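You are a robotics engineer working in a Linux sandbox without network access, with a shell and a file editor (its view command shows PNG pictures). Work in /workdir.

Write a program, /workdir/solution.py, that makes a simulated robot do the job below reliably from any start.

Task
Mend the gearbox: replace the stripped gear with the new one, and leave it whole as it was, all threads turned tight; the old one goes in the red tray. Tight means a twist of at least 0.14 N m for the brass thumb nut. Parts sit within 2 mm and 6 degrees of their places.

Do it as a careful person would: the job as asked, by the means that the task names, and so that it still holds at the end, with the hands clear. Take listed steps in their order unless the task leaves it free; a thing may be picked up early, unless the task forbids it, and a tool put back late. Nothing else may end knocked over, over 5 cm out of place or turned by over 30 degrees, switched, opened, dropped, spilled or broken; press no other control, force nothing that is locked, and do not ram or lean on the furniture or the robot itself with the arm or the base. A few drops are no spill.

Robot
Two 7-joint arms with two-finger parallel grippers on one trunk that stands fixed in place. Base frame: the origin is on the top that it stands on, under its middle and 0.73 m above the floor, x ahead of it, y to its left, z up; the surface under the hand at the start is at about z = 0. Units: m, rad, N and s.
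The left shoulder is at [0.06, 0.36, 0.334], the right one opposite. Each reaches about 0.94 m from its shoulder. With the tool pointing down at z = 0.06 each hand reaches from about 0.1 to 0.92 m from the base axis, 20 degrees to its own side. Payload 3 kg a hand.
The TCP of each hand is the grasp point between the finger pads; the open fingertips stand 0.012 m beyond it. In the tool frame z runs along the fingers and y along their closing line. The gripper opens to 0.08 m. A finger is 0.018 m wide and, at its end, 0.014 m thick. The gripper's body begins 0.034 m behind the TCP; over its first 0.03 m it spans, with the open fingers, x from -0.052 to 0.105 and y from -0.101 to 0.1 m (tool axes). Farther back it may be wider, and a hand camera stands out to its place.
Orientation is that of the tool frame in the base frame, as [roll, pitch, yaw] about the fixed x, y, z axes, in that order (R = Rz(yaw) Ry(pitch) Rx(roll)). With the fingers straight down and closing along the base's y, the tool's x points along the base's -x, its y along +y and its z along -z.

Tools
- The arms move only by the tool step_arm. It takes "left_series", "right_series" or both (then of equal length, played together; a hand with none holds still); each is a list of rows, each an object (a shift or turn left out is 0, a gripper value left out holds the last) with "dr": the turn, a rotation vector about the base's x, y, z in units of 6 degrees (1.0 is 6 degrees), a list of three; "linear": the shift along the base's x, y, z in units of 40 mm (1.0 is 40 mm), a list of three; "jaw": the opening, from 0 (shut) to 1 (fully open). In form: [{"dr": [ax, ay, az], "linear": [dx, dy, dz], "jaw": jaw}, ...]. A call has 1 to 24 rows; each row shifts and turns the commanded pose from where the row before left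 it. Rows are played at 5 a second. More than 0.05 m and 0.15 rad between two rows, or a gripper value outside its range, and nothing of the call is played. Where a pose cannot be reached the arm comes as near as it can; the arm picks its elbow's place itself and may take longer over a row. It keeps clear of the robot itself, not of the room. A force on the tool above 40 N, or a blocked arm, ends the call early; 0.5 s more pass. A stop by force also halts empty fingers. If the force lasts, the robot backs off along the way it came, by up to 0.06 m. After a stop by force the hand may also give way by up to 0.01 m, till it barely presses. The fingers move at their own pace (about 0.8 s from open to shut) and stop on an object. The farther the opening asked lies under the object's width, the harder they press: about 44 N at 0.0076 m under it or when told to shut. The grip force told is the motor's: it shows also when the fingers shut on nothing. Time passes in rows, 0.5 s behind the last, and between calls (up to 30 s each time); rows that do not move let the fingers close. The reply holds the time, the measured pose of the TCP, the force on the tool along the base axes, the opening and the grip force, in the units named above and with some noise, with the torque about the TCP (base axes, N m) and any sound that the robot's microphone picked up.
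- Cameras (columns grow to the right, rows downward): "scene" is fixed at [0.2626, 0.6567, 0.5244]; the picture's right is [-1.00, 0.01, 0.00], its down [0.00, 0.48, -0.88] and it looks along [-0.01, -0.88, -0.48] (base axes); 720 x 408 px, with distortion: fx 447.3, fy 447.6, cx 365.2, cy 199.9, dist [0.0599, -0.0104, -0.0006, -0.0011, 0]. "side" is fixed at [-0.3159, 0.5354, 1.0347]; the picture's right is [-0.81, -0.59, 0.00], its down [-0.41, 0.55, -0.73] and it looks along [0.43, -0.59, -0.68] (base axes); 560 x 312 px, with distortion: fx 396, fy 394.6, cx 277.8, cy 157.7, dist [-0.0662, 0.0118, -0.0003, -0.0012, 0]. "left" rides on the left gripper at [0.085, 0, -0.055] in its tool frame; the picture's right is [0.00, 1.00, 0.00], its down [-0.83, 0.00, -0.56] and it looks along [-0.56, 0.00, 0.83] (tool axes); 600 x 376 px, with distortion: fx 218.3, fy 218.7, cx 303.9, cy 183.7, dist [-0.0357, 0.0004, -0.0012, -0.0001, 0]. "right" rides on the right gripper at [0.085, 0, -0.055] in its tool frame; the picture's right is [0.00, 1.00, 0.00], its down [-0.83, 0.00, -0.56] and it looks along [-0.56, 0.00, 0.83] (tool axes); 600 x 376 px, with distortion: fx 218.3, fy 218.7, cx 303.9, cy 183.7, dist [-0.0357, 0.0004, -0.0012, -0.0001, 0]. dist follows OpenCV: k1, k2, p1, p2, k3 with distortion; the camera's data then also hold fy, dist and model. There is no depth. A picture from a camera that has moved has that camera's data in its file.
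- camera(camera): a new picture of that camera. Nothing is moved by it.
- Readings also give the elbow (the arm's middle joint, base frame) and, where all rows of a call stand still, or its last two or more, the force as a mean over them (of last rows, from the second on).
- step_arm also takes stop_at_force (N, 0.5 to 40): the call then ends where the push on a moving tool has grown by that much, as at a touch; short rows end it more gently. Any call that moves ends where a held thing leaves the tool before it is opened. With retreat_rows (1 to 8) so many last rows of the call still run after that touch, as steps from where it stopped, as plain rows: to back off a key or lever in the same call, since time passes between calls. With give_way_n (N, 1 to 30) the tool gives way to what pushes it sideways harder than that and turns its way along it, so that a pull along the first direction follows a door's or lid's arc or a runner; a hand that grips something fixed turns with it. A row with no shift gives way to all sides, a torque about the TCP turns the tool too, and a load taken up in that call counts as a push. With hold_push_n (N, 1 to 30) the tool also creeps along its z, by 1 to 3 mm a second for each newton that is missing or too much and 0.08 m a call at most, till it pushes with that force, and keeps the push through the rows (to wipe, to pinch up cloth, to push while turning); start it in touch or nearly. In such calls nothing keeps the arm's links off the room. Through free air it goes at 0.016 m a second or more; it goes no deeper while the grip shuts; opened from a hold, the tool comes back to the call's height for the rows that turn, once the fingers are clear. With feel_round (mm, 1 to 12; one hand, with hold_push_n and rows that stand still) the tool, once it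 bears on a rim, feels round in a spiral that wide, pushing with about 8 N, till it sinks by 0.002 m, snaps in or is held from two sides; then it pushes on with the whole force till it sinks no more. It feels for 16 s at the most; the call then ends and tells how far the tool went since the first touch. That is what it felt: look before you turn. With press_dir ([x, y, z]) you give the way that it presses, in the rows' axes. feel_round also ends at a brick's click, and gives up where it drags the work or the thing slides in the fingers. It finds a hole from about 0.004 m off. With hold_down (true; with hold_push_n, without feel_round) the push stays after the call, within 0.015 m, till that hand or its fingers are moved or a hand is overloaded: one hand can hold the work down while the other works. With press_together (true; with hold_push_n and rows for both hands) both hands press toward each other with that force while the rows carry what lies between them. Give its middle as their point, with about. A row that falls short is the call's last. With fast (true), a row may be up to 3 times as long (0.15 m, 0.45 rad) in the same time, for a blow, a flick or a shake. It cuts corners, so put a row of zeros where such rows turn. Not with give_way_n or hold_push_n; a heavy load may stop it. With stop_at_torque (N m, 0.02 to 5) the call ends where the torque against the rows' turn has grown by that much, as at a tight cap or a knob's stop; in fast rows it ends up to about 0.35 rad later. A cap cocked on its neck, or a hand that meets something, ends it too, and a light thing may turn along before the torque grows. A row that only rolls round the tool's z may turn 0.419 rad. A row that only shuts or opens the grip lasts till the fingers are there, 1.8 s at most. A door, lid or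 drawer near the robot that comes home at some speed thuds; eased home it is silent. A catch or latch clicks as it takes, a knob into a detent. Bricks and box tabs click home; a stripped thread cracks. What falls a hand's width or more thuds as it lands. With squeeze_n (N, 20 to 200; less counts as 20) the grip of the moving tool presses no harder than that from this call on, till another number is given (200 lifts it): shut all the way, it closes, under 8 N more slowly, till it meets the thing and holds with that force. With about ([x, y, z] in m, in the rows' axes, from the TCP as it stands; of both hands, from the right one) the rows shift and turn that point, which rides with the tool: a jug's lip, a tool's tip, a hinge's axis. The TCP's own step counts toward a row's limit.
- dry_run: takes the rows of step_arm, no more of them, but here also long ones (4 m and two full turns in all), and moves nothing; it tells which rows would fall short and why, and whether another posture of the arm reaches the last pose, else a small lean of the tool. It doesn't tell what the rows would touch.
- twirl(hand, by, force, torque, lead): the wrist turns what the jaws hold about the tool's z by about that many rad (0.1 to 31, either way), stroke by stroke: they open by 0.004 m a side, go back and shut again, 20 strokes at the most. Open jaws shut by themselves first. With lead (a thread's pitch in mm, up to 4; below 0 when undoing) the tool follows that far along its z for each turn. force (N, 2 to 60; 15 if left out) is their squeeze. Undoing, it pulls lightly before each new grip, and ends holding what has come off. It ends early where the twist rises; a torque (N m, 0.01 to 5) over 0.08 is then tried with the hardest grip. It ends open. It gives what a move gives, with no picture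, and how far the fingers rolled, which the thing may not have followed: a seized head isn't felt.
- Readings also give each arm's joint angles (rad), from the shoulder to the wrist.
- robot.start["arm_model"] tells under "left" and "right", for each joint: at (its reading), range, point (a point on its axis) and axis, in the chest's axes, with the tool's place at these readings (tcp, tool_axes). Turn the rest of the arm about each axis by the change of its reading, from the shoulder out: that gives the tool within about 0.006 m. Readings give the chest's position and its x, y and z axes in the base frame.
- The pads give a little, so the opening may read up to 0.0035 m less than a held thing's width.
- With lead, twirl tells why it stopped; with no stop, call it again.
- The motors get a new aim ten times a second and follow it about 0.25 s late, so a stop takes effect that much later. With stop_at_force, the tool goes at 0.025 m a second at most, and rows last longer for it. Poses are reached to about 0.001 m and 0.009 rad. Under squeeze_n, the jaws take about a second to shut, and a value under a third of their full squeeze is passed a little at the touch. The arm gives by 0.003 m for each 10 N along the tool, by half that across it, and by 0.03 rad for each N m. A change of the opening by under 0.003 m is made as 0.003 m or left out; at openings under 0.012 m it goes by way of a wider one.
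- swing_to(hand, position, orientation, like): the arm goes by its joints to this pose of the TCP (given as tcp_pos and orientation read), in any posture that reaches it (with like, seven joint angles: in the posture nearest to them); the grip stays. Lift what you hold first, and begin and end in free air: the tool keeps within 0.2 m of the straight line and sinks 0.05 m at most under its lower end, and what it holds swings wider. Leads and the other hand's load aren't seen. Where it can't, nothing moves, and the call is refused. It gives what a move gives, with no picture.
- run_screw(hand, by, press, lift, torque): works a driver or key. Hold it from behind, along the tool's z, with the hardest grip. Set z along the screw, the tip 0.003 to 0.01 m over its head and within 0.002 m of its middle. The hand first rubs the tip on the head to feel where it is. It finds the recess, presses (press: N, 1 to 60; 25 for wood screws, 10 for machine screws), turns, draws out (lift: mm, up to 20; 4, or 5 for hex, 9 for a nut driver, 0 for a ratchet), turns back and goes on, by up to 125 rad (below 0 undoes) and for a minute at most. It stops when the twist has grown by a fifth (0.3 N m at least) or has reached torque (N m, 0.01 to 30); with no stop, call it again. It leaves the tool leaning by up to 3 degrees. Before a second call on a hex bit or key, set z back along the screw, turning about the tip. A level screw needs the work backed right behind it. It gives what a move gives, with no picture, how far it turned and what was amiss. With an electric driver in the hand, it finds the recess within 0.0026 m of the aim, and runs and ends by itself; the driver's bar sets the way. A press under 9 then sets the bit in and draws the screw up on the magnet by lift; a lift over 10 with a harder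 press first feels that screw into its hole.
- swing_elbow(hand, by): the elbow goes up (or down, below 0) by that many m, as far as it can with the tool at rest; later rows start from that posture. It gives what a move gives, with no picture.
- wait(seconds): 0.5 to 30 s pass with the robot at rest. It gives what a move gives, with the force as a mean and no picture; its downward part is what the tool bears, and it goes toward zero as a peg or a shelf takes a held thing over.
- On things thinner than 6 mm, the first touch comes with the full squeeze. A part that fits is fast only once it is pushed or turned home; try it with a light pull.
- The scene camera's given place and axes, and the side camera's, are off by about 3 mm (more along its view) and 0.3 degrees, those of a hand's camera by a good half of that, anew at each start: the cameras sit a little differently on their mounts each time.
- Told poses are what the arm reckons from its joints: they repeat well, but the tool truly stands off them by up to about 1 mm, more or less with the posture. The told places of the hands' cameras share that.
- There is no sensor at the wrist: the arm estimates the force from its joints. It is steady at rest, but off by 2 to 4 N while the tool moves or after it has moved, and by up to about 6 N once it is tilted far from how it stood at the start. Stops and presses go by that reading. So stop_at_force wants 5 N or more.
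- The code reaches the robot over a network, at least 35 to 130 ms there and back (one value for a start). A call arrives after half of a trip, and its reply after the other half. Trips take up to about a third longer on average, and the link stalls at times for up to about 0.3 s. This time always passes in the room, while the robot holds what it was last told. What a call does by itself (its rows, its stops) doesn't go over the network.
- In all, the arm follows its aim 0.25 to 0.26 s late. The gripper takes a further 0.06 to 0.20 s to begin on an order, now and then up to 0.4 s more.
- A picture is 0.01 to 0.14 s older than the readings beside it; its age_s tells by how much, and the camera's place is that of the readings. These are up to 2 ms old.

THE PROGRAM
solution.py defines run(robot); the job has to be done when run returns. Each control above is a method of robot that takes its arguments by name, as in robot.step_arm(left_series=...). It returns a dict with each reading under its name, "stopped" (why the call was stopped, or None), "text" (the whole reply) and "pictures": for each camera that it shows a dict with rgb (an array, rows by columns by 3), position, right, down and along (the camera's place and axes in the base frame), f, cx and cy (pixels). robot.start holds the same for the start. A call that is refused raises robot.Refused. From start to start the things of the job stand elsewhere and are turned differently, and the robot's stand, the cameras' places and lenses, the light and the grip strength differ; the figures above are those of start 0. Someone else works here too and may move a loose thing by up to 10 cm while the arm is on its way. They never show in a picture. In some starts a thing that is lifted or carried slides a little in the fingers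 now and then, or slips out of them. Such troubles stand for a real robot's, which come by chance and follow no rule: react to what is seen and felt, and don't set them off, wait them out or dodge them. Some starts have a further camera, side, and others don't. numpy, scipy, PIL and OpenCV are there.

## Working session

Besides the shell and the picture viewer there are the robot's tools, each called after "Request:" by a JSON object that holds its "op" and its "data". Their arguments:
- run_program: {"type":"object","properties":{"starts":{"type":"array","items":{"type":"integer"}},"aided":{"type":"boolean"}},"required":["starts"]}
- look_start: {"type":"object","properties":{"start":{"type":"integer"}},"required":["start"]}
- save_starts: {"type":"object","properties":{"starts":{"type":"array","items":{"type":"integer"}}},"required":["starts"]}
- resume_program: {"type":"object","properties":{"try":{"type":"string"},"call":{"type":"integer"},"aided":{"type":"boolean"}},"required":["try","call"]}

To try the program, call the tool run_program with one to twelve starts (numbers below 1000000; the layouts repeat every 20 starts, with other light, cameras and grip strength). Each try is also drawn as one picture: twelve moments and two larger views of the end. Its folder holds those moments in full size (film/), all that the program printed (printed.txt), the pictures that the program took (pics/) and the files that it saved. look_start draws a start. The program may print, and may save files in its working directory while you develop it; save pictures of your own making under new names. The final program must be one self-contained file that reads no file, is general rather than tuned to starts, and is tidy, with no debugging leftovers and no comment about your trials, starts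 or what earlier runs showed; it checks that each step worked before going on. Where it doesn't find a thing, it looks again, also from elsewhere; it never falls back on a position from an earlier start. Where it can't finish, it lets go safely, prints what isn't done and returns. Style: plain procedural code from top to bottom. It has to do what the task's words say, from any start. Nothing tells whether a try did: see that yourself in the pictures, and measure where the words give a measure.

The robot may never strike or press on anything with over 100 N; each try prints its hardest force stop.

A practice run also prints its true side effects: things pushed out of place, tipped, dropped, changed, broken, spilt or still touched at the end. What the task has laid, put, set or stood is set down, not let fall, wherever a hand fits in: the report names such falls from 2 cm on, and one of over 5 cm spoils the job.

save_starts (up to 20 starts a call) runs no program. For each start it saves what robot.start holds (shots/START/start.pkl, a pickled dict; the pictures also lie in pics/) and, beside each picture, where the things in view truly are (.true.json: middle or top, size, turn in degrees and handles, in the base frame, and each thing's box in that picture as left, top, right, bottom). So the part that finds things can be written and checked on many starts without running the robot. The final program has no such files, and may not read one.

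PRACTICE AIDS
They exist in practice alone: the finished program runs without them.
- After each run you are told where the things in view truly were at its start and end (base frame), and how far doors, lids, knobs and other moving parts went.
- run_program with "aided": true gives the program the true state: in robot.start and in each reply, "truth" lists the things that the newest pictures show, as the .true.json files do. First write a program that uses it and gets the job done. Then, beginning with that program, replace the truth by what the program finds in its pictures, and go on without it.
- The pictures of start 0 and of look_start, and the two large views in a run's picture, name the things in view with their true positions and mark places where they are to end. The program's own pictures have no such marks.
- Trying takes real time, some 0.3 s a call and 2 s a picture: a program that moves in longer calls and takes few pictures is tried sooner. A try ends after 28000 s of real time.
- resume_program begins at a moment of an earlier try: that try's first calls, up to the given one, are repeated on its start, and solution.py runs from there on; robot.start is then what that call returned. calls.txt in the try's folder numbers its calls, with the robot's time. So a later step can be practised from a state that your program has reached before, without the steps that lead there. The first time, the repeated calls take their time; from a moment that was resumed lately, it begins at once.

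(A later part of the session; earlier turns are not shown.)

```bash
cd /workdir; cat src/a_shapes.py src/b_sight.py
```

```text
"""Mends the gearbox: knob, nuts and lid come off, the gears are swapped, and all goes back on.

Things are found by colour and then measured by fitting their outlines to the edges in the pictures
of the hand cameras. Places are 4x4 frames in metres; the sizes of shapes are given in millimetres.
"""
from types import SimpleNamespace

import cv2
import numpy as np
from scipy.ndimage import distance_transform_edt, uniform_filter1d
from scipy.spatial.transform import Rotation

MM = 0.001
UP = np.array([0.0, 0.0, 1.0])
DOWN = np.diag([-1.0, 1.0, -1.0])

# What the program knows as it goes along; filled in by run().
S = SimpleNamespace()


class Setback(Exception):
    """A step did not work out."""


# ---------------------------------------------------------------- frames

def turn(vector):
    return Rotation.from_rotvec(vector).as_matrix()


def frame(at=(0, 0, 0), rotation=np.eye(3)):
    T = np.eye(4)
    T[:3, :3], T[:3, 3] = rotation, at
    return T


def apply(T, points):
    return np.asarray(points) @ T[:3, :3].T + T[:3, 3]


def apply_each(frames, points):
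    return np.einsum("nij,pj->npi", frames[:, :3, :3], points) + frames[:, None, :3, 3]


def raised(T, height):
    return frame(height * UP) @ T


def nudged(T, step, axes=np.eye(3)):
    """T shifted by step[:3] and turned about its own origin by step[3:], along the given axes."""
    return frame(T[:3, 3] + axes @ step[:3], turn(axes @ step[3:]) @ T[:3, :3])


def unit(v):
    return v / np.maximum(np.linalg.norm(v, axis=-1, keepdims=True), 1e-12)


def wrap(angle):
    return (angle + np.pi) % (2 * np.pi) - np.pi


def heading(rotation):
    """The part of a rotation that is about the vertical."""
    _, _, z, w = Rotation.from_matrix(rotation).as_quat()
    return wrap(2 * np.arctan2(z, w))


def tilt_of(T):
    return np.arccos(np.clip(T[2, 2], -1, 1))


def tool_at(at, yaw, lean=0.0):
    """A tool pose with the fingers down; a lean above 0 lifts the camera's side."""
    return frame(at, turn(yaw * UP) @ turn([0, lean, 0]) @ DOWN)


# ---------------------------------------------------------------- shapes

def ring(radius, sides=32, at=(0, 0)):
    angles = np.arange(sides) * 2 * np.pi / sides
    return np.column_stack([np.cos(angles), np.sin(angles)]) * radius + at


def oblong(x0, x1, y0, y1, radius=0):
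    if not radius:
        return np.array([[x1, y1], [x0, y1], [x0, y0], [x1, y0]], float)
    centres = oblong(x0 + radius, x1 - radius, y0 + radius, y1 - radius)
    return np.array([centre + radius * np.array([np.cos(a), np.sin(a)])
                     for k, centre in enumerate(centres)
                     for a in (k + np.linspace(0, 1, 5)) * np.pi / 2])


def lug(centre, degrees, length):
    angles = np.linspace(-np.pi / 2, np.pi / 2, 11)
    points = np.vstack([8 * np.column_stack([np.cos(angles), np.sin(angles)]),
                        [[-length, 8], [-length, -8]]])
    return points @ turn(np.radians(degrees) * UP)[:2, :2].T + centre


def solid(low, z0, z1, high=None, rims=("sharp", "sharp"), sides=True):
    """A convex prism with points along its edges.

    A "sharp" rim shows wherever it faces the camera, a "round" one only as a silhouette, and None
    not at all. An edge point holds its place, its direction, the normals of its two faces, a place
    just outside the solid, and whether it is sharp.
    """
    A = np.column_stack([low, np.full(len(low), z0)]) * MM
    B = np.column_stack([low if high is None else high, np.full(len(low), z1)]) * MM
    A2, B2 = np.roll(A, -1, 0), np.roll(B, -1, 0)
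    normals = unit(np.cross(A2 - A, B - A))
    edges = []
    for k, normal in enumerate(normals):
        for a, b, other, style, inward in ((A[k], A2[k], -UP, rims[0], UP),
                                           (B[k], B2[k], UP, rims[1], -UP),
                                           (A[k], B[k], normals[k - 1], sides and "sharp", 0 * UP)):
            count = max(1, round(np.linalg.norm(b - a) / 0.002)) if style else 0
            for share in np.arange(count) + 0.5:
                p = a + share / count * (b - a)
                edges.append([*p, *unit(b - a), *normal, *other,
                              *(p + 0.0003 * normal + 0.0002 * inward),
                              style == "sharp" and normal @ other < 0.8])
    return SimpleNamespace(normals=np.vstack([normals, UP, -UP]), corners=np.vstack([A, B]),
                           offsets=np.r_[(normals * A).sum(1), z1 * MM, -z0 * MM],
                           edges=np.array(edges).reshape(-1, 16))


def bulk(low, z0, z1, high=None):
    """A solid that only hides things and stands in the way."""
    return solid(low, z0, z1, high, rims=(None, None), sides=False)


def hole(radius, z, at=(0, 0), facing=1):
    """The rim of a hole in a level face."""
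    A = np.column_stack([ring(radius, 12, at), np.full(12, z)]) * MM
    B = np.roll(A, -1, 0)
    middle, face = (A + B) / 2, np.tile(facing * UP, (12, 1))
    edges = np.column_stack([middle, unit(B - A), face, face, middle + 0.0002 * face, np.ones(12)])
    return SimpleNamespace(normals=UP[None], corners=A, offsets=np.array([-1.0]), edges=edges)


def fingers(opening):
    half = opening / MM / 2
    shape = []
    for side in (1, -1):
        tip, low, high = (oblong(-x, x, *sorted((side * (half + a), side * (half + b))))
                          for x, a, b in ((10, -0.5, 16), (12, 8, 42), (10.5, 1, 18)))
        shape += [bulk(tip, -9, 13), bulk(low, -40, -5, high)]
    return shape


# The gearbox's frame lies under its spindle, level with the table, with y toward the motor.
BOARD = 0.009
PLANK = bulk(oblong(-86, 106, -336, 326), 0, 9)
STUDS = ((56, 12), (-36, -40))
CASE = oblong(-20, 36, -36, 26, 5)
LUGS = [lug(STUDS[0], 0, 22), lug(STUDS[1], 201.8, 21.5)]
STAND = ([solid(oblong(-55, 70, -60, 140), 9, 15.7), solid(CASE, 43, 66)]
         + [solid(outline, 58.3, 66) for outline in LUGS]
         + [solid(ring(2.6, 12), 86, 99.4, rims=(None, "round"))]
         + [solid(ring(3, 12, at), 69, 78, rims=(None, "round")) for at in STUDS]
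         + [bulk(oblong(-14, 46, 38, 56), 20, 88), bulk(oblong(-30, 62, 56, 140), 20, 100),
            bulk(oblong(4, 28, 60, 140), 100, 112), bulk(oblong(-40, 72, 140, 150), 9, 112),
            bulk(oblong(10, 22, 150, 190), 50, 65)])
LID = ([solid(outline, 0, 3) for outline in [CASE] + LUGS]
       + [solid(ring(12), 3, 21, rims=(None, "sharp")), hole(2.95, 21)]
       + [hole(3.4, 3, at) for at in STUDS])
NUT = [solid(ring(10.7), 4, 14), solid(ring(7, 24), 0, 3.9, rims=("sharp", None)),
       hole(3, 14), hole(3, 0, facing=-1)]
KNOB = [solid(ring(7.5), 0, 19, rims=("sharp", None)),
        solid(ring(10.5), 20, 24, rims=("round", "round"))]
GEAR = [solid(ring(13.9), 0, 11), solid(ring(6.95, 24), 11, 32, rims=(None, "sharp")),
        hole(2.65, 32), hole(2.65, 0, facing=-1)]

# Colours: the logarithms of red over green and of blue over green, and the spread of each. The old gear
# mirrors what is round it, so a third figure tells how much darker it is than the rest of a picture.
GREEN = ((-0.38, -0.90), (0.15, 0.40))
BRASS = ((0.24, -1.05), (0.15, 0.32))
BEIGE = ((-0.02, -0.13), (0.07, 0.16))
WHITE = ((-0.04, 0.06), (0.09, 0.13))
BROWN = ((0.42, -0.36, -0.85), (0.20, 0.17, 0.25))
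BLUE = ((-0.34, 0.38), (0.20, 0.22))
RED = ((1.00, -0.02), (0.35, 0.40))


def part(shape, colour, seat, middle, size, grip, waist, entry, steady, lying):
    """A part's looks and handling, from millimetres and radians.

    seat: its place on the gearbox; middle, size: the centre and radius of its bulk; grip: the height
    of the TCP over its base in a square grip; waist: the height at which to take it at a slant;
    entry: how far above its seat it meets its pin; steady: the tilt from which it rights itself;
    lying: the tilts at which it comes to rest on its side.
    """
    return SimpleNamespace(shape=shape, colour=colour, seat=frame(np.array(seat) * MM),
                           middle=np.array(middle) * MM, size=size * MM, grip=grip * MM,
                           waist=waist * MM, entry=entry * MM, steady=steady, lying=lying,
                           corners=np.vstack([s.corners for s in shape]))


PARTS = {
    "knob": part(KNOB, GREEN, (0, 0, 91), (0, 0, 14), 11, 18, 19, 10.5, 0.3, [1.45]),
    "first nut": part(NUT, BRASS, (*STUDS[0], 69), (0, 0, 8), 10, 14.5, 13, 9.5, 0.55, [0.82, 1.57]),
    "second nut": part(NUT, BRASS, (*STUDS[1], 69), (0, 0, 8), 10, 14.5, 13, 9.5, 0.55, [0.82, 1.57]),
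    "lid": part(LID, BEIGE, (0, 0, 66), (7, -4, 5), 30, 20, 15, 16, 0.6, []),
    "old gear": part(GEAR, BROWN, (0, 0, 51), (0, 0, 11), 14, 31, 24, 50, 0.6, [1.57, 1.89]),
    "new gear": part(GEAR, WHITE, (0, 0, 51), (0, 0, 11), 14, 31, 24, 50, 0.6, [1.57, 1.89]),
}


def underside(name, T):
    """The height of the lowest point of a part at T."""
    return apply(T, PARTS[name].corners)[:, 2].min()


# ---------------------------------------------------------------- pictures

def look():
    """A picture by the working hand's camera. The hand's body, at its lower edge, counts as white."""
    picture = S.robot.camera(camera=S.hand)["pictures"][S.hand]
    axes = np.column_stack([picture["right"], picture["down"], picture["along"]])
    rgb = picture["rgb"].astype(np.float32)
    soft = cv2.GaussianBlur(rgb, (0, 0), 0.8) + 4
    tint = np.log(soft[..., [0, 2]] / soft[..., [1]])
    third = tint.shape[1] // 3
    S.whites[S.hand].append(np.median(tint[-14:-2, third:-third], axis=(0, 1)))
    tint, shade = tint - np.median(S.whites[S.hand], axis=0), np.log(soft.mean(-1))
    return SimpleNamespace(
        light=cv2.GaussianBlur((rgb / 255) ** 1.5, (0, 0), 0.6), likeness={},
        tint=np.maximum(np.dstack([tint, shade - np.median(shade)]), (-1.15, -1.15, -0.85)),
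        camera=frame(picture["position"], Rotation.from_matrix(axes).as_matrix()),
        focal=np.array([picture["f"], picture["fy"]]), dist=picture["dist"],
        centre=np.array([picture["cx"], picture["cy"]]),
        hand=S.hand, tool=measured(), fingers=fingers(opening()))


def eye(view):
    """The camera's frame, corrected for how it sits on its mount."""
    return nudged(view.camera, S.mount[view.hand], view.camera[:3, :3])


def project(view, points):
    q = apply(np.linalg.inv(eye(view)), points)
    depth = np.maximum(q[..., 2], 1e-3)
    x, y = q[..., 0] / depth, q[..., 1] / depth
    k1, k2, p1, p2, k3 = view.dist
    r2 = np.minimum(x * x + y * y, 4.0)
    scale = 1 + r2 * (k1 + r2 * (k2 + r2 * k3))
    return np.stack([x * scale + 2 * p1 * x * y + p2 * (r2 + 2 * x * x),
                     y * scale + 2 * p2 * x * y + p1 * (r2 + 2 * y * y)], -1) * view.focal + view.centre


def in_picture(view, pixels):
    """Whether pixels lie in the picture and above the strip that shows the hand's own body."""
    height, width = view.tint.shape[:2]
    return ((pixels > 5) & (pixels < (width - 6, 0.87 * height))).all(-1)


def hides(body, T, points, origin):
    """Which points a solid at T hides from the origin."""
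    inverse = np.linalg.inv(T)
    a = apply(inverse, points) @ body.normals.T - body.offsets
    b = body.normals @ apply(inverse, origin) - body.offsets
    share = a / np.where(a == b, 1, a - b)
    enter = np.where((a > 0) & (b <= 0), share, 0).max(1)
    leave = np.where((a <= 0) & (b > 0), share, 1).min(1)
    return ~((a > 0) & (b > 0)).any(1) & (enter < leave)


# ---------------------------------------------------------------- fitting outlines

def outline(view, pieces, blockers):
    """The points of the pieces' edges that show in a view, and their normals in the picture.

    A piece is a pair of a shape and its frame. Blockers are pieces that only hide.
    """
    origin = eye(view)[:3, 3]
    bodies = [(body, T) for shape, T in pieces for body in shape]
    found = []
    for owner, (body, T) in enumerate(bodies):
        sight = apply(np.linalg.inv(T), origin) - body.edges[:, :3]
        first, second = ((sight * body.edges[:, k:k + 3]).sum(1) > 0 for k in (6, 9))
        edges = body.edges[(first != second) | (first & (body.edges[:, 15] > 0))]
        found.append(np.column_stack([apply(T, edges[:, :3]), edges[:, 3:6] @ T[:3, :3].T,
                                      apply(T, edges[:, 12:15]), np.full(len(edges), owner)]))
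    found = np.vstack(found)
    found = found[in_picture(view, project(view, found[:, :3]))]
    bodies += [(body, T) for shape, T in [*blockers, (view.fingers, view.tool)] for body in shape]
    for owner, (body, T) in enumerate(bodies):
        found = found[~hides(body, T, found[:, 6:9], origin) | (found[:, 9] == owner)]
    points = found[:, :3]
    along = unit(project(view, points + 1e-4 * found[:, 3:6]) - project(view, points))
    return points, np.column_stack([-along[:, 1], along[:, 0]])


def contrast(change):
    red, green, blue = np.moveaxis(change, -1, 0)
    return np.sqrt(change.mean(-1) ** 2 + 4 * (red - green) ** 2 + 2.25 * (blue - green) ** 2) / 1.5


def nearest_edges(view, pixels, normals, reach):
    """For each pixel, how far along its normal the likeliest edge lies, and how clear that is."""
    steps = np.arange(-reach - 3, reach + 3.01, 0.5)
    profile = 0
    for aside in (-1, 0, 1):
        starts = pixels + aside * normals[:, ::-1] * (1, -1)
        at = (starts[:, None] + steps[:, None] * normals[:, None]).astype(np.float32)
        profile = profile + cv2.remap(view.light, at[..., 0], at[..., 1], cv2.INTER_CUBIC,
                                      borderMode=cv2.BORDER_REPLICATE) / 3
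    level = uniform_filter1d(profile, 15, axis=1, mode="nearest")[:, 1:-1] + 0.01
    change, steps, each = profile[:, 2:] - profile[:, :-2], steps[1:-1], np.arange(len(pixels))
    size = contrast(change / level)
    inner = size[:, 4:-4]
    peak = (inner >= size[:, 3:-5]) & (inner > size[:, 5:-3])
    k = np.argmax(peak * np.sqrt(inner) * np.exp(-0.85 * (steps[4:-4] / reach) ** 2), 1) + 4
    found = peak[each, k - 4]
    size = contrast(change / level[each, k][:, None])
    k += np.argmax([size[each, k + j] for j in range(-2, 3)], 0) - 2
    before, top, after = size[each, k - 1], size[each, k], size[each, k + 1]
    fine = np.clip(0.25 * (before - after) / np.minimum(before - 2 * top + after, -1e-9), -0.5, 0.5)
    return found * (steps[k] + fine), found * np.clip((top - 0.02) / 0.08, 0, 1)


def locate(views, pieces, T, spread, blockers=(), axes=np.eye(3), reaches=(6, 4, 3, 2, 2),
           calibrate=False):
    """Fits pieces that ride on the frame T to the edges in the views.

    spread tells how far T may be off, in shift and turn along the axes. With calibrate the camera's
    seat on the hand is fitted too. Returns the better T and the share of the outline that was found.
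    """
    hand = views[0].hand
    spread = np.maximum([*spread, *([0.002] * 3 + [0.004] * 3 if calibrate else [])], 1e-7)
    x = np.zeros(len(spread))

    def place(x):
        if calibrate:
            S.mount[hand] = x[6:]
        return nudged(T, x[:6], axes)

    def misses(x):
        now = place(x)
        return np.concatenate([(project(view, apply(now, points)) * normals).sum(1) - target
                               for view, points, normals, target in seen])

    for reach in reaches:
        now, seen, trust = place(x), [], []
        for view in views:
            points, normals = outline(view, [(shape, now @ at) for shape, at in pieces], blockers)
            if len(points):
                pixels = project(view, points)
                offsets, clarity = nearest_edges(view, pixels, normals, reach)
                seen.append((view, apply(np.linalg.inv(now), points), normals,
                             (pixels * normals).sum(1) + offsets))
                trust += list(clarity)
        if len(trust) < 12:
            return T, 0.0
        miss, step = misses(x), 0 * x
        slopes = np.column_stack([(misses(x + 1e-6 * e) - miss) / 1e-6 for e in np.eye(len(x))])
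        for power in (1, 1, 2, 2, 2, 2):
            weighted = slopes.T * (trust / (1 + (4 * (miss + slopes @ step) / reach) ** 2) ** power)
            step = np.linalg.solve(weighted @ slopes + np.diag(spread ** -2),
                                   -weighted @ miss - x / spread ** 2)
        x = x + step
    return place(x), np.mean(trust * (np.abs(miss + slopes @ step) < 0.8))


def gearbox(but=None):
    """The pieces of the gearbox as it now stands, in its own frame."""
    return [(STAND, frame())] + [(PARTS[name].shape, raised(PARTS[name].seat, height))
                                 for name, height in S.fitted.items() if name != but]


def surroundings(but=None):
    """The pieces of all that is known to stand about."""
    return ([(shape, S.box @ at) for shape, at in gearbox(but)]
            + [(PARTS[name].shape, T) for name, T in S.loose.items() if name != but])


def in_hand(view):
    return [(PARTS[S.held].shape, view.tool @ S.grip)] if S.held else []


def locate_part(views, name, T, spread, **options):
    blockers = surroundings(name) + (in_hand(views[0]) if name != S.held else [])
    return locate(views, [(PARTS[name].shape, frame())], T, spread, blockers, **options)


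# ---------------------------------------------------------------- finding by colour

# A map of the table as seen from above.
CELL = 0.002
MAP = np.stack(np.meshgrid(np.arange(0.0, 0.66, CELL), np.arange(-0.7, 0.7, CELL), indexing="ij"), -1)


def likeness(view, colour):
    if colour not in view.likeness:
        distance = (((view.tint[..., :len(colour[0])] - colour[0]) / colour[1]) ** 2).sum(-1)
        view.likeness[colour] = np.exp(-0.5 * distance).astype(np.float32)
    return view.likeness[colour]


def within(points, x0, x1, y0, y1):
    return ((points > (x0 * MM, y0 * MM)) & (points < (x1 * MM, y1 * MM))).all(-1)


def plate_pattern(points):
    """Where the stand's plate shows, and where it must not."""
    plate = within(points, -55, 70, -60, 140)
    covered = within(points, -22, 38, -38, 140) | within(points, -30, 62, 45, 140)
    return plate & ~covered, covered | (within(points, -70, 85, -75, 130) & ~plate)


def tray_pattern(points):
    tray = within(points, -60, 60, -50, 50)
    return tray, within(points, -80, 80, -70, 70) & ~tray


def find_pattern(views, colour, height, pattern):
    """The likeliest places of a level pattern of one colour: (score, frame), best first."""
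    points = np.dstack([MAP, np.full(MAP.shape[:2], height)])
    total, count = 0, 0
    for view in views:
        pixels = project(view, points).astype(np.float32)
        shown = in_picture(view, pixels)
        total = total + shown * cv2.remap(likeness(view, colour), pixels, None, cv2.INTER_LINEAR)
        count = count + shown
    plan = (total / np.maximum(count, 1)).astype(np.float32)
    grid = (np.moveaxis(np.mgrid[-85:86, -85:86], 0, -1)) * CELL
    rotations = [turn(yaw * UP) for yaw in np.radians(np.arange(0, 360, 6))]
    scores = []
    for rotation in rotations:
        inside, outside = pattern(grid @ rotation[:2, :2])
        kernel = (inside / inside.sum() - outside / outside.sum()).astype(np.float32)
        scores.append(cv2.filter2D(plan, -1, kernel, borderType=cv2.BORDER_CONSTANT))
    score, which, places = np.max(scores, 0), np.argmax(scores, 0), []
    for _ in range(12):
        best = np.unravel_index(score.argmax(), score.shape)
        places.append((score[best], frame([*MAP[best], 0], rotations[which[best]])))
        score[np.linalg.norm(MAP - MAP[best], axis=-1) < 0.035] = 0
    return places


def on_twin(name, points):
    """Which points lie on another part of the same colour, whose place is known."""
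    known = {**S.loose, **{other: seat_of(other) for other in S.fitted}}
    taken = np.zeros(points.shape[:-1], bool)
    for other, T in known.items():
        if other != name and PARTS[other].colour == PARTS[name].colour:
            taken |= np.linalg.norm(points - apply(T, PARTS[other].middle), axis=-1) < 0.016
    return taken


def blobs(views, name, around=None):
    """Places where at least two views show a patch of the part's colour and size, best first."""
    part = PARTS[name]
    places = MAP[::2, ::2].reshape(-1, 2)
    if around is not None:
        places = places[np.linalg.norm(places - around[:2], axis=1) < 0.11]
    points = np.vstack([np.column_stack([places, np.full(len(places), z)])
                        for z in np.arange(0.008, 0.125, 0.008)])
    scores = []
    for view in views:
        sums = cv2.integral(likeness(view, part.colour))
        pixels = project(view, points)
        radius = part.size * view.focal[0] / np.linalg.norm(points - view.camera[:3, 3], axis=1)
        patches = []
        for share in (0.7, 1.4, 2.2):
            (x0, y0), (x1, y1) = (np.clip(np.round(pixels + 0.5 + side * share * radius[:, None]), 0,
                                          view.tint.shape[1::-1]).astype(int).T for side in (-1, 1))
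            patches.append((sums[y1, x1] + sums[y0, x0] - sums[y0, x1] - sums[y1, x0],
                            (x1 - x0) * (y1 - y0)))
        (core, core_area), (near, near_area), (wide, wide_area) = patches
        score = core / np.maximum(core_area, 1) - 1.5 * (wide - near) / np.maximum(wide_area - near_area, 1)
        scores.append(score * in_picture(view, pixels))
    score = np.sort(scores, 0)[-2:].mean(0) + np.sort(scores, 0)[-2]
    score *= np.where(points[:, 0] < S.back, 1, 0.5) * np.where(points[:, 2] < 0.036, 1, 0.7)
    score[on_twin(name, points)] = 0
    found = []
    while len(found) < 5 and score.max() > 0.3:
        found.append(points[score.argmax()])
        score[np.linalg.norm(points[:, :2] - found[-1][:2], axis=1) < 2 * part.size] = 0
    return found


def silhouette(view, name, T):
    """The pixels that a part at T covers, and those in a band round it."""
    mask = np.zeros(view.tint.shape[:2], np.uint8)
    for body in PARTS[name].shape:
        pixels = np.clip(project(view, apply(T, body.corners)), -1000, 2000)
        cv2.fillConvexPoly(mask, cv2.convexHull((16 * pixels).astype(np.int32)), 1, shift=4)
    return mask, cv2.dilate(mask, np.ones((13, 13), np.uint8)) - mask


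def coverage(views, name, T):
    """How well the part's colour fills its silhouette at T, and only that."""
    shares = []
    for view in views:
        like, (mask, band) = likeness(view, PARTS[name].colour), silhouette(view, name, T)
        if mask.any() and band.any():
            inside, outside = like[mask > 0], like[band > 0]
            low = np.median(outside)
            inside, outside = (np.clip((each - low) / max(np.median(inside) - low, 0.4), 0, 1)
                               for each in (inside, outside))
            shares.append(inside.sum() / (len(inside) + outside.sum()))
    return sum(shares) / len(views)


def align(views, name, T):
    """Shifts T to where the part's silhouette best stands out in its colour. Returns it and a score."""
    shifts = np.mgrid[-8:9, -8:9, -8:9].reshape(3, -1).T * 0.002
    middle, score = apply(T, PARTS[name].middle), np.zeros(len(shifts))
    for view in views:
        mask, band = silhouette(view, name, T)
        if mask.any() and band.any():
            x, y, width, height = cv2.boundingRect(mask + band)
            kernel = (mask / mask.sum() - band / band.sum())[y:y + height, x:x + width]
            response = cv2.filter2D(likeness(view, PARTS[name].colour), -1, kernel, anchor=(0, 0))
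            pixels = project(view, middle + shifts) - project(view, middle) + (x, y)
            score += cv2.remap(response, pixels[None].astype(np.float32), None, cv2.INTER_LINEAR)[0]
    return frame(shifts[score.argmax()]) @ T, score.max()


def best_first(fits):
    return sorted(fits, key=lambda fit: -fit[1])


def height_on_pin(name, T):
    """How far above its seat a part at T is, or None if it is not on its pin."""
    x, y, z = apply(np.linalg.inv(seat_of(name)), T[:3, 3])
    return z if np.hypot(x, y) < 0.0025 and -0.008 < z < PARTS[name].entry and tilt_of(T) < 0.12 else None


def leanings(heights, centre, size):
    """How a part is turned if it rests half on a step near it, such as the edge of the stand's plate."""
    around = ring(2 * size, 24)
    levels = np.minimum(on_map(heights, centre[:2] + around), 0.017)
    axis = unit(np.cross([*(levels @ around), 0], UP))
    return [turn(angle * axis) for angle in (0.3, 0.5)] if np.ptp(levels) > 0.004 else []


def recognise(views, name, centre):
    """Tries every way in which a part can lie about a centre. Returns the best pose and its merit."""
    part, heights = PARTS[name], height_map()
    yaws = [turn(yaw * UP) for yaw in np.radians(np.arange(0, 360, 12))]
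    if name == "lid":
        kinds = [yaws]
    else:
        ends = [np.eye(3), turn([np.pi, 0, 0])]
        kinds = ([[end] for end in ends] + [yaws @ turn([0, tilt, 0]) for tilt in part.lying]
                 + [[lean @ end] for lean in leanings(heights, centre, part.size) for end in ends])
    guesses = []
    for kind in kinds:
        aligned = best_first(align(views, name, frame(centre - way @ part.middle, way)) for way in kind)
        guesses += [T for T, _ in aligned[:5]]
    for T in guesses[:2]:
        corners = apply(T, part.corners)
        guesses.append(raised(T, -(corners[:, 2] - on_map(heights, corners)).min()))
    if np.linalg.norm(centre[:2] - seat_of(name)[:2, 3]) < 2 * part.size:
        guesses += [raised(seat_of(name), height) for height in np.arange(0, part.entry, 0.004)]
    fits = []
    for T in guesses:
        T, quality = locate_part(views, name, T, [0.003] * 3 + [0.06, 0.06, 0.1], reaches=(5, 4, 3, 3, 2, 2))
        corners, height = apply(T, part.corners), height_on_pin(name, T)
        if height is None:
            gap = (corners[:, 2] - on_map(heights, corners)).min()
            doubt = min(50 * abs(gap), 0.15 if gap > 0 else 0.25)
        else:
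            doubt = 0.5 * (height < -0.0018)
        fits.append((T, quality + coverage(views, name, T) + 0.1 * (abs(T[2, 2]) > 0.98) - doubt))
    return best_first(fits)[0]


def sightings(views, name, around=None):
    """The poses in which the views may show a part, and their merits, best first."""
    centres, on_pin = blobs(views, name, around), apply(seat_of(name), PARTS[name].middle)
    if around is not None and np.linalg.norm((around - on_pin)[:2]) < 0.02:
        centres.append(on_pin)
    fits = [recognise(views, name, centre) for centre in centres]
    return best_first(fit for fit in fits if not on_twin(name, apply(fit[0], PARTS[name].middle)))


def seat_of(name):
    return S.box @ PARTS[name].seat
```

```bash
cd /workdir; cat src/c_motion.py
```

```text
# ---------------------------------------------------------------- moving

SIDE = {"left": 1, "right": -1}
SHOULDER = {hand: np.array([0.06, 0.36 * side]) for hand, side in SIDE.items()}
WRIST_RANGE = 2.7       # how far the hand may be turned from the middle of the wrist's range
NEAR = 0.31             # with its wrist nearer to its shoulder, an arm swings the elbow far out
FAR = 0.81              # with its wrist farther from its shoulder, an arm is stretched
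PEDESTAL = 0.095        # how far a hand keeps from the axis on which an arm stands
SKYLINE = 0.135         # whatever is carried stays above this
CENTRE = np.array([0.32, 0.0])      # a place that both arms reach at ease
GAPE = 0.038            # the opening with which the jaws come down round a part


def measured():
    rotation = Rotation.from_euler("xyz", S.reading[S.hand + "_orientation"]).as_matrix()
    return frame(S.reading[S.hand + "_tcp_pos"], rotation)


def opening():
    return S.reading[S.hand + "_gripper_width"]


def squeezing():
    return S.reading[S.hand + "_finger_force"] > 5


def twist():
    return S.reading[S.hand + "_moment"][2]


def bearing(at):
    away = at[..., :2] - SHOULDER[S.hand]
    return np.arctan2(away[..., 1], away[..., 0])


def reach_to(at, hand):
    return np.linalg.norm(at[..., :2] - SHOULDER[hand], axis=-1)


def middle_yaw(at):
    """The yaw of the hand that puts the wrist in the middle of its range."""
    return bearing(at) - SIDE[S.hand] * np.pi / 4


def yaw_of(T):
    middle = middle_yaw(T[:3, 3])
    return middle + wrap(heading(T[:3, :3] @ DOWN) - middle)


def row(shift=(0, 0, 0), rotation=(0, 0, 0)):
    return {"linear": [float(v / 0.04) for v in shift],
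            "dr": [float(v / np.radians(6)) for v in rotation]}


def jaw_row(width):
    return {**row(), "jaw": float(width / 0.08)}


def rows_between(A, B, step=0.045, angle=0.14):
    """Rows from one tool pose to another, turning the way that the wrist allows."""
    yaws = np.array([yaw_of(A), yaw_of(B)])
    tilts = np.array([Rotation.from_matrix(turn(-yaw * UP) @ T[:3, :3] @ DOWN).as_rotvec()
                      for yaw, T in zip(yaws, (A, B))])
    shift, tilting = B[:3, 3] - A[:3, 3], np.linalg.norm(tilts[1] - tilts[0])
    if np.linalg.norm(shift) < 0.0015 and np.abs(tilts).max() < 1e-4:
        angle = max(angle, 0.415)
    count = int(max(np.linalg.norm(shift) / step, (abs(yaws[1] - yaws[0]) + tilting) / angle)) + 1
    rotations = [turn((1 - s, s) @ yaws * UP) @ turn((1 - s, s) @ tilts)
                 for s in np.linspace(0, 1, count + 1)]
    return [row(shift / count, Rotation.from_matrix(b @ a.T).as_rotvec())
            for a, b in zip(rotations, rotations[1:])]


def check_grip():
    """Raises a setback if the held part is no longer between the fingers. Slack jaws are shut first."""
    if S.held and not squeezing():
        S.reading = S.robot.step_arm(**{S.hand + "_series": [jaw_row(0)] + [row()] * 5})
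    if S.held and (opening() < 0.008 or not squeezing()):
        name, S.held = S.held, None
        S.last[name] = np.r_[measured()[:2, 3], 0.02]
        raise Setback(f"the {name} slipped out of the fingers")


def play(rows, **options):
    """Plays rows with the working hand. Returns whether a touch stopped them."""
    for first in range(0, len(rows), 24):
        series = rows[first:first + 24]
        S.reading = S.robot.step_arm(**{S.hand + "_series": series}, **options)
        for each in series:
            step = np.r_[np.multiply(each["linear"], 0.04), np.multiply(each["dr"], np.radians(6))]
            S.aim[S.hand] = nudged(S.aim[S.hand], step)
        stopped, S.cramped = S.reading["stopped"], "out of reach" in S.reading["text"]
        S.snapped |= "heard: snap" in S.reading["text"]
        if stopped or S.cramped:
            S.aim[S.hand] = measured()
        check_grip()
        if S.cramped:
            raise Setback("the arm cannot follow")
        if stopped:
            return True
    return False


def shift(by, **options):
    return play([row(by)], **options)


def glide(goal, step=0.045, **options):
    return play(rows_between(S.aim[S.hand], goal, step), **options)


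def set_jaws(width, **options):
    """Opens or shuts the jaws. A stop by force halts them, so the order is then given again."""
    if all(play([jaw_row(width)], **options) for _ in range(3)):
        raise Setback("the jaws are blocked")


def hand_points(width):
    """Points on the outside of the hand, in the tool's frame: fingers, body, camera and wrist."""
    half = width / 2
    blocks = [(0.010, -0.010, half, half + 0.015, 0.0125), (0.011, -0.011, half, half + 0.020, -0.008),
              (0.012, -0.012, half, half + 0.032, -0.020), (0.036, -0.036, 0, 0.103, -0.030),
              (0.036, -0.036, 0, 0.103, -0.100), (0.107, -0.054, 0, 0.032, -0.031),
              (0.107, -0.054, 0, 0.045, -0.090), (0.065, -0.065, 0, 0.065, -0.140)]
    return np.array([(x, side * y, z) for x0, x1, y0, y1, z in blocks for side in (1, -1)
                     for x in np.linspace(x0, x1, int(abs(x1 - x0) / 0.012) + 2)
                     for y in np.linspace(y0, y1, int((y1 - y0) / 0.012) + 2)])


def safe_height(*poses):
    """The height of the TCP at which the hand and its load, turned as in these poses, clear everything."""
    points = hand_points(GAPE)
    if S.held:
        points = np.vstack([points, apply(S.grip, PARTS[S.held].corners)])
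    return SKYLINE - min((points @ T[2, :3]).min() for T in poses)


def waypoints(start, goal):
    """The way from one pose to another, over everything that stands on the table."""
    safe = safe_height(start, goal)
    return [start, raised(start, max(0, safe - start[2, 3])), raised(goal, max(0, safe - goal[2, 3])), goal]


def trust_reading():
    """In free air: keeps the reckoned aim from drifting away from where the hand is."""
    at = measured()[:3, 3]
    S.aim[S.hand] = frame(at + np.clip(S.aim[S.hand][:3, 3] - at, -0.0004, 0.0004), S.aim[S.hand][:3, :3])


def swing(goal):
    """Goes by the joints to a pose in free air, so that the elbow ends on top. Returns whether it could."""
    angles, side, toward = S.reading[S.hand + "_joint angles"], SIDE[S.hand], bearing(goal[:3, 3])
    like = [-side * toward, angles[1], 0, angles[3], 0, angles[5], side * (yaw_of(goal) - toward)]
    try:
        S.reading = S.robot.swing_to(hand=S.hand, position=goal[:3, 3].tolist(), like=list(map(float, like)),
                                     orientation=Rotation.from_matrix(goal[:3, :3]).as_euler("xyz").tolist())
    except S.robot.Refused:
        return False
    S.aim[S.hand] = measured() if S.reading["stopped"] else goal
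    check_grip()
    return not S.reading["stopped"]


def climb():
    """Rises well above all that stands on the table; a cramped arm also makes for the middle."""
    aim = S.aim[S.hand]
    rise = max(0, safe_height(aim) + 0.03 - aim[2, 3])
    inward = S.cramped * (0.02 if rise > 0.03 else 0.06) * unit(CENTRE - aim[:2, 3])
    top = frame([*inward, rise]) @ aim
    if glide(top):
        raise Setback("the hand met something on its way up")
    return top


def straighten():
    """If the arm is cramped or its elbow has wandered to one side, swings the elbow back to the top."""
    if S.cramped or abs(S.reading[S.hand + "_joint angles"][2]) > 0.5:
        top = climb()
        central = np.r_[CENTRE, max(top[2, 3], 0.2)]
        for goal in (tool_at(top[:3, 3], yaw_of(top)), tool_at(central, middle_yaw(central))):
            if glide(goal) or swing(goal):
                return


def travel(goal):
    """Takes the hand through free air to a pose, and feels its way on the last stretch down."""
    for _ in range(3):
        apart = np.abs(S.aim[S.hand] - goal)
        if apart[:2, 3].max() > 0.008 or apart[:3, :3].max() > 0.1:
            straighten()
            way = waypoints(S.aim[S.hand], goal)[:-1]
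            legs = [rows_between(A, B) for A, B in zip(way, way[1:]) if not np.allclose(A, B, atol=1e-5)]
            if play([each for leg in legs for each in [row()] + leg][1:]):
                break
        if S.aim[S.hand][2, 3] > goal[2, 3] + 0.003:
            if glide(goal, 0.02, stop_at_force=15):
                glide(raised(S.aim[S.hand], 0.03), 0.02)
                break
        elif not np.allclose(S.aim[S.hand], goal, atol=1e-5):
            glide(goal)
        miss = np.abs(measured() - goal)
        if miss[:3, 3].max() < 0.003 and miss.max() < 0.03:
            trust_reading()
            return
        S.aim[S.hand] = measured()
    raise Setback("the hand did not get where it was sent")


def in_reach(goal):
    """Whether the hand could travel to a pose and its arm follow."""
    way = waypoints(S.aim[S.hand], goal)
    rows = [each for A, B in zip(way, way[1:]) for each in rows_between(A, B, 0.2, 0.6)]
    try:
        return "fall short" not in S.robot.dry_run(**{S.hand + "_series": rows[:24]})["text"]
    except S.robot.Refused:
        return False


def settle(goal):
    """Works off what friction leaves of a move."""
    for _ in range(4):
        miss = goal[:3, 3] - measured()[:3, 3]
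        if np.linalg.norm(miss[:2]) < 0.0007 and abs(miss[2]) < 0.0008:
            break
        shift(0.6 * miss)
    trust_reading()


def rest():
    """Takes the working hand over to its own side, and up out of the other one's way."""
    (x, y, z), side = climb()[:3, 3], SIDE[S.hand]
    glide(raised(S.aim[S.hand], max(0, 0.22 - z)))
    for at in ([max(x, 0.36), side * max(side * y, 0.1), max(z, 0.33)], [0.5, 0.36 * side, 0.56]):
        if not swing(tool_at(at, 0)):
            travel(tool_at(at, 0))


# ---------------------------------------------------------------- finding room

def height_map(but=None, reserved=()):
    """How high things stand on each cell of the map."""
    heights = np.zeros(MAP.shape[:2], np.float32)
    bodies = [apply(T, body.corners) for shape, T in [([PLANK], S.board), *surroundings(but), *reserved]
              for body in shape]
    if S.tray is not None:
        bodies += [apply(S.tray, bulk(oblong(*wall), 9, 32).corners) for wall in
                   ((-61, -56, -51, 51), (56, 61, -51, 51), (-61, 61, -51, -46), (-61, 61, 46, 51))]
    for corners in sorted(bodies, key=lambda corners: corners[:, 2].max()):
        cells = np.round((corners[:, :2] - MAP[0, 0]) / CELL).astype(np.int32)
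        cv2.fillConvexPoly(heights, cv2.convexHull(cells[:, ::-1].copy()), float(corners[:, 2].max()))
    return heights


def on_map(values, points):
    cells = np.round((points[..., :2] - MAP[0, 0]) / CELL).astype(int)
    return values[np.clip(cells[..., 0], 0, len(values) - 1), np.clip(cells[..., 1], 0, values.shape[1] - 1)]


def roominess(heights, poses):
    """For each tool pose: 0 where the hand would touch something, 1 if it is tight, up to 3 if free."""
    points, room = apply_each(poses, hand_points(GAPE)), 0
    for margin in (0.003, 0.008, 0.016):
        disc = cv2.getStructuringElement(cv2.MORPH_ELLIPSE, (2 * round(margin / CELL) + 1,) * 2)
        leaflet = np.minimum((points[..., 0] + margin - S.back) / 0.73, 0.27)
        floor = np.maximum(on_map(cv2.dilate(heights, disc), points), leaflet)
        room = room + (points[..., 2] > floor + 0.001).all(1)
    return room * np.all([reach_to(points, hand) > PEDESTAL for hand in SIDE], (0, 2))


def strain(poses):
    """What each of the tool poses costs the arm.

    The wrist is kept within its range, from the shoulder, and from leaning toward the shoulder so far
    that the forearm comes low.
    """
    at = poses[:, :3, 3]
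    reach = reach_to(at - 0.2 * poses[:, :3, 2], S.hand)
    inward = reach - reach_to(at, S.hand)
    turned = abs(wrap(np.arctan2(-poses[:, 0, 1], poses[:, 1, 1]) - middle_yaw(at)))
    return np.where((reach < NEAR) | (reach > FAR) | (inward < -0.09) | (turned > WRIST_RANGE), np.inf,
                    8 * np.maximum(0, reach - 0.65) + 10 * np.maximum(0, inward))


def first_in_reach(options, costs):
    """The index of the cheapest of the tool poses that the hand can reach, or None."""
    straighten()
    costs = costs + strain(options)
    for _ in range(40):
        k = costs.argmin()
        if costs[k] == np.inf:
            break
        if in_reach(options[k]):
            return k
        apart = np.abs(options - options[k])
        costs[(apart[:, :3, 3].max(1) < 0.035) & (apart.max((1, 2)) < 0.19)] = np.inf
    return None
```

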